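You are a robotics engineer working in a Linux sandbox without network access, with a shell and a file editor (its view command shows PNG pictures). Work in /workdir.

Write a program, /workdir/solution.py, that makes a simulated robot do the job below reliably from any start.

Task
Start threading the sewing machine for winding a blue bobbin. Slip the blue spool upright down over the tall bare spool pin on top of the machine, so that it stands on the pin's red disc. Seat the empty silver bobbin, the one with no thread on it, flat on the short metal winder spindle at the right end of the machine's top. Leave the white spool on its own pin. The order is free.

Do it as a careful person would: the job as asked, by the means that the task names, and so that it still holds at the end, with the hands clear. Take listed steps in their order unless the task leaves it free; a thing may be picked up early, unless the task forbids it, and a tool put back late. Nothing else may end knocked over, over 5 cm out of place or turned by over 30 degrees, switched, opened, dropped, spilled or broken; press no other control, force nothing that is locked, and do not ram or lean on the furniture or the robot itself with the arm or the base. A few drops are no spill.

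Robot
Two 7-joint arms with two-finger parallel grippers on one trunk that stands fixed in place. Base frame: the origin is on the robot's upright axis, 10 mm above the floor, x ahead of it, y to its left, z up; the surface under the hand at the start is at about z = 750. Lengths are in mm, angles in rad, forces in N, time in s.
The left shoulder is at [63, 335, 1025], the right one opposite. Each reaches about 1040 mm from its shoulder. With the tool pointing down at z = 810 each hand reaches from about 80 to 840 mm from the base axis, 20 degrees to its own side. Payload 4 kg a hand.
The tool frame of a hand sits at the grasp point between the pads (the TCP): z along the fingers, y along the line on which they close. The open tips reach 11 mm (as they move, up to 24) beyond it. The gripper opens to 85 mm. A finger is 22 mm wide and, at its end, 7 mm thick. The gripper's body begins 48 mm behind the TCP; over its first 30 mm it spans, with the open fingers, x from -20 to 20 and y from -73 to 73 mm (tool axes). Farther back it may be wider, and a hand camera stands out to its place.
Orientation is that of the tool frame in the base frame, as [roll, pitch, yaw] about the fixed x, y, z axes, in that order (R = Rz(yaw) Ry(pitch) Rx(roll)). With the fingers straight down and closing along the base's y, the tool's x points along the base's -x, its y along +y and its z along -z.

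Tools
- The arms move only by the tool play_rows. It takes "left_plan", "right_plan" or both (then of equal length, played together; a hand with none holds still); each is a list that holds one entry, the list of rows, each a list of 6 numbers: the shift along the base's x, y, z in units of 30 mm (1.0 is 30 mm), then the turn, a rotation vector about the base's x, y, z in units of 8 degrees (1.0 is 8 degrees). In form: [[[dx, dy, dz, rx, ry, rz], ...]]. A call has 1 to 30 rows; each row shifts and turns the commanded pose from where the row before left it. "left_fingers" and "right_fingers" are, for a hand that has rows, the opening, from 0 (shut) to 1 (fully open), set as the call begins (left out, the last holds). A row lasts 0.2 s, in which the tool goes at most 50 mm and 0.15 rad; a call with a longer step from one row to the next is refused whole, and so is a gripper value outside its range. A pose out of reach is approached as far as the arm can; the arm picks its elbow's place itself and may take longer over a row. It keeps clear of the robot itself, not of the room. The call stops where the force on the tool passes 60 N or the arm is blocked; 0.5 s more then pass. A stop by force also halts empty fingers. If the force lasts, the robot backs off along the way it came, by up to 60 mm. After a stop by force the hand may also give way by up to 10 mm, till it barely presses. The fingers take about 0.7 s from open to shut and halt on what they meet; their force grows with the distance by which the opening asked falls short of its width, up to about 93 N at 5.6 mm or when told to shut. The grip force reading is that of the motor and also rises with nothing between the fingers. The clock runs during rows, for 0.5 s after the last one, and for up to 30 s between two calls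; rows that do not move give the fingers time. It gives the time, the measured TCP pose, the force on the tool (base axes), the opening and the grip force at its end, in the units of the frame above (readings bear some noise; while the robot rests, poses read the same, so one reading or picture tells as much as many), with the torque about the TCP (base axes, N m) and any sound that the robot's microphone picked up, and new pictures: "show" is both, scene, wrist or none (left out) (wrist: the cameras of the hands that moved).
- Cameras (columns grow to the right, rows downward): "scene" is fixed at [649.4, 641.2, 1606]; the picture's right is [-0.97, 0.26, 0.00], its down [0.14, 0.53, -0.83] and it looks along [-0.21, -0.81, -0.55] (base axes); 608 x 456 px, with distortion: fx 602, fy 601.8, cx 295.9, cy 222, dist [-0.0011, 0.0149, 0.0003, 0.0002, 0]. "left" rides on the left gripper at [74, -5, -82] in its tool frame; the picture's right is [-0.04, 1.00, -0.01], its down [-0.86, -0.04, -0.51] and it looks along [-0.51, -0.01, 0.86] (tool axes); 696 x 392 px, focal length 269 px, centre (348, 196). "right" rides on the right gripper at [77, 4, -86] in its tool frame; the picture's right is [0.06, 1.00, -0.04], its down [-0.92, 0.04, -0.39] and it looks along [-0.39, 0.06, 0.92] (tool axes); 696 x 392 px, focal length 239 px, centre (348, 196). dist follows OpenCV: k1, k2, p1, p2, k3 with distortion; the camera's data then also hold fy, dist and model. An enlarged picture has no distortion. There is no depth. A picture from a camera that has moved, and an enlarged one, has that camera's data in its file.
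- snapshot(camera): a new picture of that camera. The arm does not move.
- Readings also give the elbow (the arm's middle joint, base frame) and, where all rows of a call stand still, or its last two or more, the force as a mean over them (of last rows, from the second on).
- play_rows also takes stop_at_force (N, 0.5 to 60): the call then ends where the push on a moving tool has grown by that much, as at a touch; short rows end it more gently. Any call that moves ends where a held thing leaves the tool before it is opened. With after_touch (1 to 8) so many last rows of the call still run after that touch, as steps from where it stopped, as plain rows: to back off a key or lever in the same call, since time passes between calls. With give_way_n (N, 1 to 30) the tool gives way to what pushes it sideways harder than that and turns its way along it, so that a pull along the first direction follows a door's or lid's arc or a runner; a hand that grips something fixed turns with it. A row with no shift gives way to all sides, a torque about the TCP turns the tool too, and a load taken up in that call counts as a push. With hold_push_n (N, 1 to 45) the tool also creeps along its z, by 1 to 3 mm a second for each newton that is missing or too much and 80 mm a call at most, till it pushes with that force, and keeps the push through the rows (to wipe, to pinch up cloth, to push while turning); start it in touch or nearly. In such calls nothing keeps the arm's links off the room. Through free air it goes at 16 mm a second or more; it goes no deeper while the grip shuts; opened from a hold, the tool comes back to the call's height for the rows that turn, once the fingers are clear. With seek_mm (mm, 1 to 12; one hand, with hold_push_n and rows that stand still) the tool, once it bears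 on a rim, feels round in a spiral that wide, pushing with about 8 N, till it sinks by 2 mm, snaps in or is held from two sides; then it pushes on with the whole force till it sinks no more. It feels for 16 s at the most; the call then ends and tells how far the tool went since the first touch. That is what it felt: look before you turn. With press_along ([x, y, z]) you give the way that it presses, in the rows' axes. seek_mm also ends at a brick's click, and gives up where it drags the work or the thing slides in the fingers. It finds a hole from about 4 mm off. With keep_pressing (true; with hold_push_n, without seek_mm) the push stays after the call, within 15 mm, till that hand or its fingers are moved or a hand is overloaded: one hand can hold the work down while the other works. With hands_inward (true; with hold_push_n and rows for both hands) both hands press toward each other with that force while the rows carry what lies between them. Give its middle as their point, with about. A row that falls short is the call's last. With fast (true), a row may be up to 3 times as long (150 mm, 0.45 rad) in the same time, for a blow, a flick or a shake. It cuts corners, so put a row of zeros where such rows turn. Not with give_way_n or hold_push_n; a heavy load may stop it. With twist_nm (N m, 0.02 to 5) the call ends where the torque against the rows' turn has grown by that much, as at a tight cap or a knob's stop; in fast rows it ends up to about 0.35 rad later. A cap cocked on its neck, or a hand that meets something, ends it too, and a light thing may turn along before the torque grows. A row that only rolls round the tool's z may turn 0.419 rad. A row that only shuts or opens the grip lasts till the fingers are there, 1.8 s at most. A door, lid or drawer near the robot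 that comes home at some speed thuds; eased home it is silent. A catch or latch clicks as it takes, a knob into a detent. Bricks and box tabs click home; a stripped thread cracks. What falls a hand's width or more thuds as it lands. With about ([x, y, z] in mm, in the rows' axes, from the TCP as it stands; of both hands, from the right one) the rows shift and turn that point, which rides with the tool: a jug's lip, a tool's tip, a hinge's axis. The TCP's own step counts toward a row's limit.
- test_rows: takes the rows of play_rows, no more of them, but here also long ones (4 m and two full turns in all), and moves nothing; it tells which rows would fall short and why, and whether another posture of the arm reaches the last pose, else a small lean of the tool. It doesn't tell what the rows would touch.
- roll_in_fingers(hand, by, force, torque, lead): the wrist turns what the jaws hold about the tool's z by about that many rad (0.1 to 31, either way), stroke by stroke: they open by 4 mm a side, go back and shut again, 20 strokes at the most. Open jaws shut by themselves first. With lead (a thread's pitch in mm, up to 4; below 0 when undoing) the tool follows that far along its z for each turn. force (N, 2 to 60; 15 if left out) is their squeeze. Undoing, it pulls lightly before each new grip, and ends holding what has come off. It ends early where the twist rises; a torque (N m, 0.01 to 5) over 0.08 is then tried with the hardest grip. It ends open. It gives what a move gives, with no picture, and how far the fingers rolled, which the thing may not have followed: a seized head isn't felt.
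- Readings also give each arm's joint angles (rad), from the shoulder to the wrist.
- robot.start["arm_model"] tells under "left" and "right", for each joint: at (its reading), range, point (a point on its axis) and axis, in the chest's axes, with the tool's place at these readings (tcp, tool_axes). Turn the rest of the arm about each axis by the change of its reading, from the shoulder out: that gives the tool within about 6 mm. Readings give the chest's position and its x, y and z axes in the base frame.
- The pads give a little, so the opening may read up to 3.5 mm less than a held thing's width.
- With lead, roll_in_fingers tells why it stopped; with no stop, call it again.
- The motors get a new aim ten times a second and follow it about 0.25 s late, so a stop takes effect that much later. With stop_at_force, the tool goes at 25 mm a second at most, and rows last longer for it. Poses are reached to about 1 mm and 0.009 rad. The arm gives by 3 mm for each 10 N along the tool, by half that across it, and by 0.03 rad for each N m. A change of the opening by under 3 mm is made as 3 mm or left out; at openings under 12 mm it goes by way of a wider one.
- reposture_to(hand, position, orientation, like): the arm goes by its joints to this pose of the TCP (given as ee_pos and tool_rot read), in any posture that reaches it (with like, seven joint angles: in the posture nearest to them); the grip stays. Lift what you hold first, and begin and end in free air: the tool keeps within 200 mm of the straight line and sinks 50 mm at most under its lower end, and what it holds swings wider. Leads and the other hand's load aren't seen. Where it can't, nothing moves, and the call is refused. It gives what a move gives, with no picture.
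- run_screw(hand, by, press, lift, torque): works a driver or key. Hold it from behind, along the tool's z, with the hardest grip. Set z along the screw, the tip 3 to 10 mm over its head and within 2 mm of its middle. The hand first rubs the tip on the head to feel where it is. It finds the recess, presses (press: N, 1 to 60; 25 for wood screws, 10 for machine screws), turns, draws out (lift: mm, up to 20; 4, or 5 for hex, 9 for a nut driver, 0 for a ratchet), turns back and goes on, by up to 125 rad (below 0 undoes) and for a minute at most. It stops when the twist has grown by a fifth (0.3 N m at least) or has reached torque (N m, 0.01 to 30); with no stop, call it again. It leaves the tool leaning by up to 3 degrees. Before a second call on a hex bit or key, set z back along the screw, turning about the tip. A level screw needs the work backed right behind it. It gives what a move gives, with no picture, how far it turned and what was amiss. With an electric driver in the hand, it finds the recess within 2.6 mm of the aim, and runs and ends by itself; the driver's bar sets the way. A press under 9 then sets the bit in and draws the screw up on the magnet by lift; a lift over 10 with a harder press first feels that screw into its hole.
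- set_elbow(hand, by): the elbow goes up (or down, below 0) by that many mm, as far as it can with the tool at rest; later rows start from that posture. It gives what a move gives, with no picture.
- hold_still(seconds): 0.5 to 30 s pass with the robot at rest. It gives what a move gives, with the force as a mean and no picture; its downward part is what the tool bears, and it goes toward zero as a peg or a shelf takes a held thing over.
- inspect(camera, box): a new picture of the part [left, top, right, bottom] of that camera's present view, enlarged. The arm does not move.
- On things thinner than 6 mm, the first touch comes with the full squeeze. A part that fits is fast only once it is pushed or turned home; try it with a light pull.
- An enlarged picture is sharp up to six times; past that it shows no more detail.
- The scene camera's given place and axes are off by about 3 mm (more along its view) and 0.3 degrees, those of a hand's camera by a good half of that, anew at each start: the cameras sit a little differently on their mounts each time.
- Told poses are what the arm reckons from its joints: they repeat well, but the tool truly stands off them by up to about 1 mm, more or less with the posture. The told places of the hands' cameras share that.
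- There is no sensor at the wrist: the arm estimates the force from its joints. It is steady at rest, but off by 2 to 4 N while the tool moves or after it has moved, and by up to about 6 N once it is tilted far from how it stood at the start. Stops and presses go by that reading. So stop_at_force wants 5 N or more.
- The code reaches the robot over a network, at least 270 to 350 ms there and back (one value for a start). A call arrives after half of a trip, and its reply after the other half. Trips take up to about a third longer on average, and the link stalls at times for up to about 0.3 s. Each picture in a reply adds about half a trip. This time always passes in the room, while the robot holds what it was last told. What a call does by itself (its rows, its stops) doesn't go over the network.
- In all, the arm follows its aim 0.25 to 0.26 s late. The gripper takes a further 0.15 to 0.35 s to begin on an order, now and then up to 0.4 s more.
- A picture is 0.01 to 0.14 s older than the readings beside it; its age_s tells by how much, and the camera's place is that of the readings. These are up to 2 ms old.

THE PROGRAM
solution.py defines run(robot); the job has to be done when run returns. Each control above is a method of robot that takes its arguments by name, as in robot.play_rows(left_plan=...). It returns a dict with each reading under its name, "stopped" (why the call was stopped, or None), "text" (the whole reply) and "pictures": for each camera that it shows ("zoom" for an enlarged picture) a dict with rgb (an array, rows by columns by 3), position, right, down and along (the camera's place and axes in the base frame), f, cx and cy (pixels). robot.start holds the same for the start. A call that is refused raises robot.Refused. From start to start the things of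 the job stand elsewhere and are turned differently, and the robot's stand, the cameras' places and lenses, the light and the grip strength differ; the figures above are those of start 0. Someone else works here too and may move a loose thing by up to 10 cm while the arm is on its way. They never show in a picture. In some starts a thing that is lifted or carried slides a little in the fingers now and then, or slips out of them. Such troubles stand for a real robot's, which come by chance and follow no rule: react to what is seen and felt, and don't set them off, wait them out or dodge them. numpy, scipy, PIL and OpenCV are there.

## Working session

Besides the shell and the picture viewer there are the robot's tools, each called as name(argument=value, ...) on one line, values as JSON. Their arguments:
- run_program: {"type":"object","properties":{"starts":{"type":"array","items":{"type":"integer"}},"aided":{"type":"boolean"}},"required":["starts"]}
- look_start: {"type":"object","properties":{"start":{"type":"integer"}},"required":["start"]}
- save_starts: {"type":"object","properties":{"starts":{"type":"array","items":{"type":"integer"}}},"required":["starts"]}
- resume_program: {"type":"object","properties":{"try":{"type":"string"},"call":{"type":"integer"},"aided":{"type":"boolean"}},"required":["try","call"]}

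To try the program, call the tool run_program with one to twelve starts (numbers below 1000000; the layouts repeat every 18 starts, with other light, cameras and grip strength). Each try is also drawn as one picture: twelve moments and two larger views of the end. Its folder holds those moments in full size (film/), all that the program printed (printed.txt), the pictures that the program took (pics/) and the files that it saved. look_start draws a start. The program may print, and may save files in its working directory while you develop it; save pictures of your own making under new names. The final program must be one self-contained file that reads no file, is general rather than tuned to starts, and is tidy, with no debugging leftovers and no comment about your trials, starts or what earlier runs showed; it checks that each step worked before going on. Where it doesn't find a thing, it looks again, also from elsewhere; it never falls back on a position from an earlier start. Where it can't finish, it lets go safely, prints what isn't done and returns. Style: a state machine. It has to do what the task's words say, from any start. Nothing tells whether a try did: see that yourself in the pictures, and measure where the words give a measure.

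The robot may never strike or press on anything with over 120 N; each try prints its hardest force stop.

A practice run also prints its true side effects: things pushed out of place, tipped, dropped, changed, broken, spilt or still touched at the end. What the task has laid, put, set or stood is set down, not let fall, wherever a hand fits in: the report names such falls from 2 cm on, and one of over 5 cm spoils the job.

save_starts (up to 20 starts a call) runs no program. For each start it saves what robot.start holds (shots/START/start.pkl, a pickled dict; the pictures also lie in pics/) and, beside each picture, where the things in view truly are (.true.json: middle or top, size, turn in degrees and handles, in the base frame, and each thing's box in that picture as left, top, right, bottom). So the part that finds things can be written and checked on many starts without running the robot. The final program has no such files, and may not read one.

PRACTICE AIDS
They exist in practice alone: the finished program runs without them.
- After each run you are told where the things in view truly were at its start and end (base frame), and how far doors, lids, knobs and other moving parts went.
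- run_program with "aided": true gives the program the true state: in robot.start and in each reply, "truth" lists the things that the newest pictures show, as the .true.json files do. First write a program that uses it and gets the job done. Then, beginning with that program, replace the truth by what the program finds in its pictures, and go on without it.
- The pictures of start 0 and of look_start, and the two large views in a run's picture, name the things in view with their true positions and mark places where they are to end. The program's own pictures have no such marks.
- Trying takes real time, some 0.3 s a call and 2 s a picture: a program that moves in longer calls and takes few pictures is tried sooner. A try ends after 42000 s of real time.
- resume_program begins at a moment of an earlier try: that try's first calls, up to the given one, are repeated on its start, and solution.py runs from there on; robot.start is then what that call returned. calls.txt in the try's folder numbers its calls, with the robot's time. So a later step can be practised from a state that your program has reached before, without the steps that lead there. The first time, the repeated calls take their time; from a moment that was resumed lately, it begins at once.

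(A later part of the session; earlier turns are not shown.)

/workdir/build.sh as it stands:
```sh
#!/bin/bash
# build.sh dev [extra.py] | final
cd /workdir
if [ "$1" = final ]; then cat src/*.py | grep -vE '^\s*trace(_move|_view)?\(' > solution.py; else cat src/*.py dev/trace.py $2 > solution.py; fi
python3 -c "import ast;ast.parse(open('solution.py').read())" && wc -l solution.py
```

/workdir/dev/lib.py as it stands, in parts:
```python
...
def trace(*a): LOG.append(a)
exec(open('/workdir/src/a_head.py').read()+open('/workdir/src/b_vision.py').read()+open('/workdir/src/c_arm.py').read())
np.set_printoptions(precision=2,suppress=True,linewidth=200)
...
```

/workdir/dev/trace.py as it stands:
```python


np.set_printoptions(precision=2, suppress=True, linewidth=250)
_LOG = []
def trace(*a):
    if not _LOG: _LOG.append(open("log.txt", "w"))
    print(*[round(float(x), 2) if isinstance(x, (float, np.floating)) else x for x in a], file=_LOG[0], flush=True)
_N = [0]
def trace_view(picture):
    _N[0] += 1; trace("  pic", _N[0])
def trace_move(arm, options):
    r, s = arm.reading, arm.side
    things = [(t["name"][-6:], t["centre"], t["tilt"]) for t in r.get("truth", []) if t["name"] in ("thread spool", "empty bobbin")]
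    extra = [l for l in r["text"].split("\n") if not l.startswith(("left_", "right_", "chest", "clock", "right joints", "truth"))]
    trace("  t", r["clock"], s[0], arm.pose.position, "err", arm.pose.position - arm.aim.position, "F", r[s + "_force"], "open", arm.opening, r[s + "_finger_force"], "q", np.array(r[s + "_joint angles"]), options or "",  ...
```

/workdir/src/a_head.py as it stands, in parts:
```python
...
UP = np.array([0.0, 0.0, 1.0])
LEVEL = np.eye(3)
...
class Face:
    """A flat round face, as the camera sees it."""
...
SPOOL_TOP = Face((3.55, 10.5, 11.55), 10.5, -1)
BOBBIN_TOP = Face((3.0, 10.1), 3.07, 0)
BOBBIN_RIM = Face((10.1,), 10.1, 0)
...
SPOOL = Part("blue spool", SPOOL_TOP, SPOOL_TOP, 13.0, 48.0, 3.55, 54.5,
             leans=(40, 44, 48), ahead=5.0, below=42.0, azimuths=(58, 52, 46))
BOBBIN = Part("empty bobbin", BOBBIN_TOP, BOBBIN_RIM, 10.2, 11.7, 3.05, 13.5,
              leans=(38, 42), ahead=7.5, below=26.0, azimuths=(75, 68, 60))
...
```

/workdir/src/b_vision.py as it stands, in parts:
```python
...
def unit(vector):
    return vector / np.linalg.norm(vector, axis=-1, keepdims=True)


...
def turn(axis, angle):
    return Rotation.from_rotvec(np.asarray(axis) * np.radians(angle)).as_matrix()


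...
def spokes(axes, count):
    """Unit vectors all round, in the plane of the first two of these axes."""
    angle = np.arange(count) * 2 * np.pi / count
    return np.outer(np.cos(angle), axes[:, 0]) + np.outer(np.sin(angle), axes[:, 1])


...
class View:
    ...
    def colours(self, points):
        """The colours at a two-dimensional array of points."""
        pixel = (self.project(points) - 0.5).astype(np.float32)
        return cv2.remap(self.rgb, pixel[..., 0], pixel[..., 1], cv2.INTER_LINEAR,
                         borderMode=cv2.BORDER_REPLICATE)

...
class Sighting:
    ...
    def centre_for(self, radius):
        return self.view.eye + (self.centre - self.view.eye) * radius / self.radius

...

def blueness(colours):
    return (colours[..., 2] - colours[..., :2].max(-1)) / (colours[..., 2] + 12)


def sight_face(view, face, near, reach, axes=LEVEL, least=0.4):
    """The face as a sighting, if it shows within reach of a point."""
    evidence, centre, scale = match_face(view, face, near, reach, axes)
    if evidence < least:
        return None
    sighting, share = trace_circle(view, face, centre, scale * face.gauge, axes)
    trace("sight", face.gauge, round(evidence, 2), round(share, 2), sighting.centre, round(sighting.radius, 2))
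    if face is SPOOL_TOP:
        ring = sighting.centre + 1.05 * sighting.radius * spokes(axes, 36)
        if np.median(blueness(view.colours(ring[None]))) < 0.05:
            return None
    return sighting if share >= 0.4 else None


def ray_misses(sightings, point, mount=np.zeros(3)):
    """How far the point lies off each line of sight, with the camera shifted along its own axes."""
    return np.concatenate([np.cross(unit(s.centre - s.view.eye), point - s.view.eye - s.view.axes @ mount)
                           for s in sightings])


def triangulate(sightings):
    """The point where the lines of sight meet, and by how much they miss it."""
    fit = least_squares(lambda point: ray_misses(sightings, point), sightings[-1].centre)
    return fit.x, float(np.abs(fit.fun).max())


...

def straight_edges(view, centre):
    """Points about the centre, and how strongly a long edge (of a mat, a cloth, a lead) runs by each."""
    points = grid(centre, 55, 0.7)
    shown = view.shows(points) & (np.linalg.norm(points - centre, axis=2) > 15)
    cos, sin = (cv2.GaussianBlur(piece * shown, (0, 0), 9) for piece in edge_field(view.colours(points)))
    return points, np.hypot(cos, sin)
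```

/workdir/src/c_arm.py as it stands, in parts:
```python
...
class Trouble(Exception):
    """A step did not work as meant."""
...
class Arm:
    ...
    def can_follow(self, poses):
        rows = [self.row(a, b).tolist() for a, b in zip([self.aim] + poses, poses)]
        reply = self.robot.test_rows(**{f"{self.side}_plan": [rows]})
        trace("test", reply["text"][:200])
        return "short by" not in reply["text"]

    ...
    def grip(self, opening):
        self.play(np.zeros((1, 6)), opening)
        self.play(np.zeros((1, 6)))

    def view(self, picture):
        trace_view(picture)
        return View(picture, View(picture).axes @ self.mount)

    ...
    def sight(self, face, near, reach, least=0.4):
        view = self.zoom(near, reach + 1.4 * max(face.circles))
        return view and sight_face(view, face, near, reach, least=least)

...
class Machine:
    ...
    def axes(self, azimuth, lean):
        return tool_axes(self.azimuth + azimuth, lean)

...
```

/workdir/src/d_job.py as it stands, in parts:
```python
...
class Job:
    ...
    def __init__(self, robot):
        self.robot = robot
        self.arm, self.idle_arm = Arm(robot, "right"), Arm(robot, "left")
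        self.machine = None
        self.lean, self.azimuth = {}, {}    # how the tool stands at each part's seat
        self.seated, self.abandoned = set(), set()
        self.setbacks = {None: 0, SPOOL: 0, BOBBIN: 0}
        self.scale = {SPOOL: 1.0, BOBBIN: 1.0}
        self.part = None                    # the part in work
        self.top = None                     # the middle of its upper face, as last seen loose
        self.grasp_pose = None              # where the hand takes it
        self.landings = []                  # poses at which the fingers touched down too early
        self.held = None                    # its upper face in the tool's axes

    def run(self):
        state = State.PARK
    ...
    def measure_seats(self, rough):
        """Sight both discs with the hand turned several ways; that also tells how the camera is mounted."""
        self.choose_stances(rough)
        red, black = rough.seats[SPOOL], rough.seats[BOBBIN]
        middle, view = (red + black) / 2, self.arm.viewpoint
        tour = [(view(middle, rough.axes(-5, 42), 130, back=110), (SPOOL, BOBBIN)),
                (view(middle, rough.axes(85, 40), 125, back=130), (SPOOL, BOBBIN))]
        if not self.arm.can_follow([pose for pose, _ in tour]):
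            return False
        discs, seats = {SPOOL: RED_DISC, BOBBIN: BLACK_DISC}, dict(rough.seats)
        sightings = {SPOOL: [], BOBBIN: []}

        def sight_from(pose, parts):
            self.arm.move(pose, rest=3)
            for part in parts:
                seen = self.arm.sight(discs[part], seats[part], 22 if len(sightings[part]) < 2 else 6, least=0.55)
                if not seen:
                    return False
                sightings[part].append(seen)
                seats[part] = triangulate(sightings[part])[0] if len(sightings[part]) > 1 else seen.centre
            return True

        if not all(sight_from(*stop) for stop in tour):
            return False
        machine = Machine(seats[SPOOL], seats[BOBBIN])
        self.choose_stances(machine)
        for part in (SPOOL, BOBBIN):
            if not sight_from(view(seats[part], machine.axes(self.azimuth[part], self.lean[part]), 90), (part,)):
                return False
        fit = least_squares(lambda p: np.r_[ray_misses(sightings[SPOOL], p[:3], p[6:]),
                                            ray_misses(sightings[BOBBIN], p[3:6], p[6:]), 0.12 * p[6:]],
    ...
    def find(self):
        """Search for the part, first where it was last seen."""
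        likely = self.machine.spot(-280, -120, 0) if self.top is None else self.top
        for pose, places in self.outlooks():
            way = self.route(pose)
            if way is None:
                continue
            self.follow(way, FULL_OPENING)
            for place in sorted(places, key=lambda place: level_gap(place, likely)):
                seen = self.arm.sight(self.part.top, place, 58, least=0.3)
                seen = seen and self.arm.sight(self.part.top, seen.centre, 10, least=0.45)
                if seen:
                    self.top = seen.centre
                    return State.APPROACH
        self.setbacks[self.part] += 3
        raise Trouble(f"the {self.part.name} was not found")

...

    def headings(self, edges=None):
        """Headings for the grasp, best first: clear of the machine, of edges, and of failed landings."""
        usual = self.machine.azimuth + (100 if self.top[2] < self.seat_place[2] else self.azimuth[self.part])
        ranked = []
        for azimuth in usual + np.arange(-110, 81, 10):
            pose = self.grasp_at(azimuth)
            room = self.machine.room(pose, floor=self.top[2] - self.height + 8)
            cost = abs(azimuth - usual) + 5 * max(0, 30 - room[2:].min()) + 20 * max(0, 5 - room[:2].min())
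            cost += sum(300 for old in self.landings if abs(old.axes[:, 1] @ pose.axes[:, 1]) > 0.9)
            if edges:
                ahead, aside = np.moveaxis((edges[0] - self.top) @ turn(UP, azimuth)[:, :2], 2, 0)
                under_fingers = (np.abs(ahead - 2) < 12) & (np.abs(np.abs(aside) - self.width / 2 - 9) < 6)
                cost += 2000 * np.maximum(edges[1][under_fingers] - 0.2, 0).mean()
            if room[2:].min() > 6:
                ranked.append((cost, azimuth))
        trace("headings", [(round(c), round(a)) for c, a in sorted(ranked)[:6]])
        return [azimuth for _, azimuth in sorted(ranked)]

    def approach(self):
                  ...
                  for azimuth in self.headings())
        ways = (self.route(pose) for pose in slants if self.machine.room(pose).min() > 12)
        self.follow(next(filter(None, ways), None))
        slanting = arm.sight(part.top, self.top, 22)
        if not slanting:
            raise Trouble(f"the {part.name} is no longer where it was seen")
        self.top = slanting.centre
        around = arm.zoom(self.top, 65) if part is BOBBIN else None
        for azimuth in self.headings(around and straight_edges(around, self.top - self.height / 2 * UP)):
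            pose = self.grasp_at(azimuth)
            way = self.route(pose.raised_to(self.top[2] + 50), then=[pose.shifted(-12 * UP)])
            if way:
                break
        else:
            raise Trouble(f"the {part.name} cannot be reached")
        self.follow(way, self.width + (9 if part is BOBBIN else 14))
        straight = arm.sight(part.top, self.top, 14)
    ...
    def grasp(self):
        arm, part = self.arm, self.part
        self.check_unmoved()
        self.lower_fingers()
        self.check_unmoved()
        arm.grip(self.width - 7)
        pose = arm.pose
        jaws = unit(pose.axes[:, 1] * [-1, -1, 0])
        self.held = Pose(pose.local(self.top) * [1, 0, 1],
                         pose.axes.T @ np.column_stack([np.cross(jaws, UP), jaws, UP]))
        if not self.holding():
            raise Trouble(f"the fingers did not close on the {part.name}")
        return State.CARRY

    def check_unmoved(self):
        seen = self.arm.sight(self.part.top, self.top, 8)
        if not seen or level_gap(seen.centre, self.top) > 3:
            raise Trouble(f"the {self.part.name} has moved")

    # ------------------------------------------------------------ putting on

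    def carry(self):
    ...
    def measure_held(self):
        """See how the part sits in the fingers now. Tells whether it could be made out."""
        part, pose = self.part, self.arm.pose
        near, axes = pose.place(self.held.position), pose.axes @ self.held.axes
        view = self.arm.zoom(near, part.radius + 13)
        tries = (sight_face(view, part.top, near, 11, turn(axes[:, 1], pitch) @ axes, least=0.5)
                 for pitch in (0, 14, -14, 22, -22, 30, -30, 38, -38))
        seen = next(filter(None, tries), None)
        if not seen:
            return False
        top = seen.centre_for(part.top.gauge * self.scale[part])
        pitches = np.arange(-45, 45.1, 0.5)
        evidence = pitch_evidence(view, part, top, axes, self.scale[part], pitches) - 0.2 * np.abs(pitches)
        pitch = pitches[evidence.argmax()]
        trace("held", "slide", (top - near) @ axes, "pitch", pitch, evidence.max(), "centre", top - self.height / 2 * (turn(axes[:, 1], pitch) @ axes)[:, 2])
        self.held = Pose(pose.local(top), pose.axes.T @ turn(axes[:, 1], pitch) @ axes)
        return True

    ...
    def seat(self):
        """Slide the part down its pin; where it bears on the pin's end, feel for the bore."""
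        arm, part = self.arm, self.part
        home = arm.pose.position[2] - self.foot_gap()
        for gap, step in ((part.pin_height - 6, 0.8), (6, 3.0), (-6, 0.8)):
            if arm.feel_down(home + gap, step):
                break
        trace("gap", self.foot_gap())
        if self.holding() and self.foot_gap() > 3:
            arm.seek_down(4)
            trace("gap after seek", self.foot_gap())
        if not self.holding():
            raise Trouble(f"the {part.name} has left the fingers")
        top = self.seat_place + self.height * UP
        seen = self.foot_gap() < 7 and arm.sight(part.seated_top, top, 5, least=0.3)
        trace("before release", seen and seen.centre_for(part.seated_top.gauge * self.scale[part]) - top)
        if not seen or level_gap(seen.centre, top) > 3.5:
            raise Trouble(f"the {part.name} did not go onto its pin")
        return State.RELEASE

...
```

```bash
cd /workdir && python3 - <<'EOF'
import re
def sub(f,a,b):
    s=open(f).read(); assert s.count(a)==1,(f,a,s.count(a)); open(f,'w').write(s.replace(a,b))
sub('src/a_head.py','BOBBIN_TOP = Face((3.0, 10.1), 3.07, 0)','BOBBIN_TOP = Face((3.0, 10.1), 10.1, 0)')
sub('src/b_vision.py','''def blueness(colours):
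    return (colours[..., 2] - colours[..., :2].max(-1)) / (colours[..., 2] + 12)


''','')
sub('src/b_vision.py','''    if face is SPOOL_TOP:
        ring = sighting.centre + 1.05 * sighting.radius * spokes(axes, 36)
        if np.median(blueness(view.colours(ring[None]))) < 0.05:
            return None
    return sighting if share >= 0.4 else None
''','''    return sighting if share >= 0.4 else None


def is_blue_spool(sighting):
    """Whether what was sighted is a spool's top with a blue ring on its label."""
    seen = sight_face(sighting.view, SPOOL_TOP, sighting.centre, 3)
    if not seen:
        return False
    circles = seen.centre + np.multiply.outer([0.9, 1.05], seen.radius * spokes(LEVEL, 36))
    label, ring = np.median(seen.view.colours(circles), axis=1) + 4
    tint = ring / label
    trace("tint", tint)
    return bool(tint[2] > 1.25 * tint[:2].max())
''')
s=open('src/b_vision.py').read()
s=s[:s.index('def straight_edges')]+'''def straight_edge(view, centre):
    """The plainest long edge (of a mat, a cloth, a lead) close by, as the vector to it; or None."""
    across, along = np.arange(9, 38, 0.5), np.arange(-45, 45.1, 1.5)
    contrast, edge = 0.012, None
    for out in spokes(LEVEL, 72):
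        points = centre + across[:, None, None] * out + along[:, None] * np.cross(UP, out)
        tone = cv2.GaussianBlur(np.log(view.colours(points) + 8), (0, 0), 1, sigmaY=2)
        slope = np.abs(np.median(np.gradient(tone, axis=0), axis=1)).max(1)
        if slope.max() > contrast:
            contrast, edge = slope.max(), across[slope.argmax()] * out
    trace("edge", contrast, edge)
    return edge
'''
open('src/b_vision.py','w').write(s)
sub('src/d_job.py','''            if edges:
                ahead, aside = np.moveaxis((edges[0] - self.top) @ turn(UP, azimuth)[:, :2], 2, 0)
                under_fingers = (np.abs(ahead - 2) < 12) & (np.abs(np.abs(aside) - self.width / 2 - 9) < 6)
                cost += 2000 * np.maximum(edges[1][under_fingers] - 0.2, 0).mean()
''','''            if edge is not None:
                span = np.abs(unit(edge) @ turn(UP, azimuth)) @ [12, self.width / 2 + 12, 0]
                cost += 15 * max(0, span - np.linalg.norm(edge))
''')
sub('src/d_job.py','def headings(self, edges=None):','def headings(self, edge=None):')
sub('src/d_job.py','clear of the machine, of edges, and','clear of the machine, of an edge, and')
sub('src/d_job.py','around and straight_edges(around','around and straight_edge(around')
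sub('src/d_job.py','''                seen = seen and self.arm.sight(self.part.top, seen.centre, 10, least=0.45)
                if seen:
''','''                seen = seen and self.arm.sight(self.part.top, seen.centre, 10, least=0.52)
                if seen and is_blue_spool(seen) == (self.part is SPOOL):
''')
sub('src/d_job.py','''        tour = [(view(middle, rough.axes(-5, 42), 130, back=110), (SPOOL, BOBBIN)),
                (view(middle, rough.axes(85, 40), 125, back=130), (SPOOL, BOBBIN))]
        if not self.arm.can_follow([pose for pose, _ in tour]):
            return False
''','''        tours = ([view(middle, rough.axes(-5, 42), 130, back=110), view(middle, rough.axes(azimuth, 42), 125, back=130)]
                 for azimuth in (85, 75, 65, 55))
        tour = next(filter(self.arm.can_follow, tours), None)
        if tour is None:
            return False
''')
sub('src/d_job.py','if not all(sight_from(*stop) for stop in tour):','if not all(sight_from(pose, (SPOOL, BOBBIN)) for pose in tour):')
sub('src/d_job.py','''        self.check_unmoved()
        arm.grip(self.width - 7)''','''        self.apparent_gauge = self.check_unmoved().radius
        arm.grip(self.width - 7)''')
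sub('src/d_job.py','''            raise Trouble(f"the {self.part.name} has moved")

    # ---''','''            raise Trouble(f"the {self.part.name} has moved")
        return seen

    # ---''')
sub('src/d_job.py','top = seen.centre_for(part.top.gauge * self.scale[part])','top = seen.centre_for(self.apparent_gauge)')
sub('src/d_job.py','''        self.held = None                    # its upper face in the tool's axes
''','''        self.held = None                    # its upper face in the tool's axes
        self.apparent_gauge = None          # that face's radius as it measured between the fingers
''')
sub('src/d_job.py','seen.centre_for(part.seated_top.gauge * self.scale[part]) - top','seen.centre_for(self.apparent_gauge) - top')
EOF
cat > sub.py <<'EOF'
def sub(f,a,b):
    f='/workdir/src/'+f; s=open(f).read(); assert s.count(a)==1,(f,a,s.count(a)); open(f,'w').write(s.replace(a,b))
EOF
./build.sh dev
```

```text
989 solution.py
```

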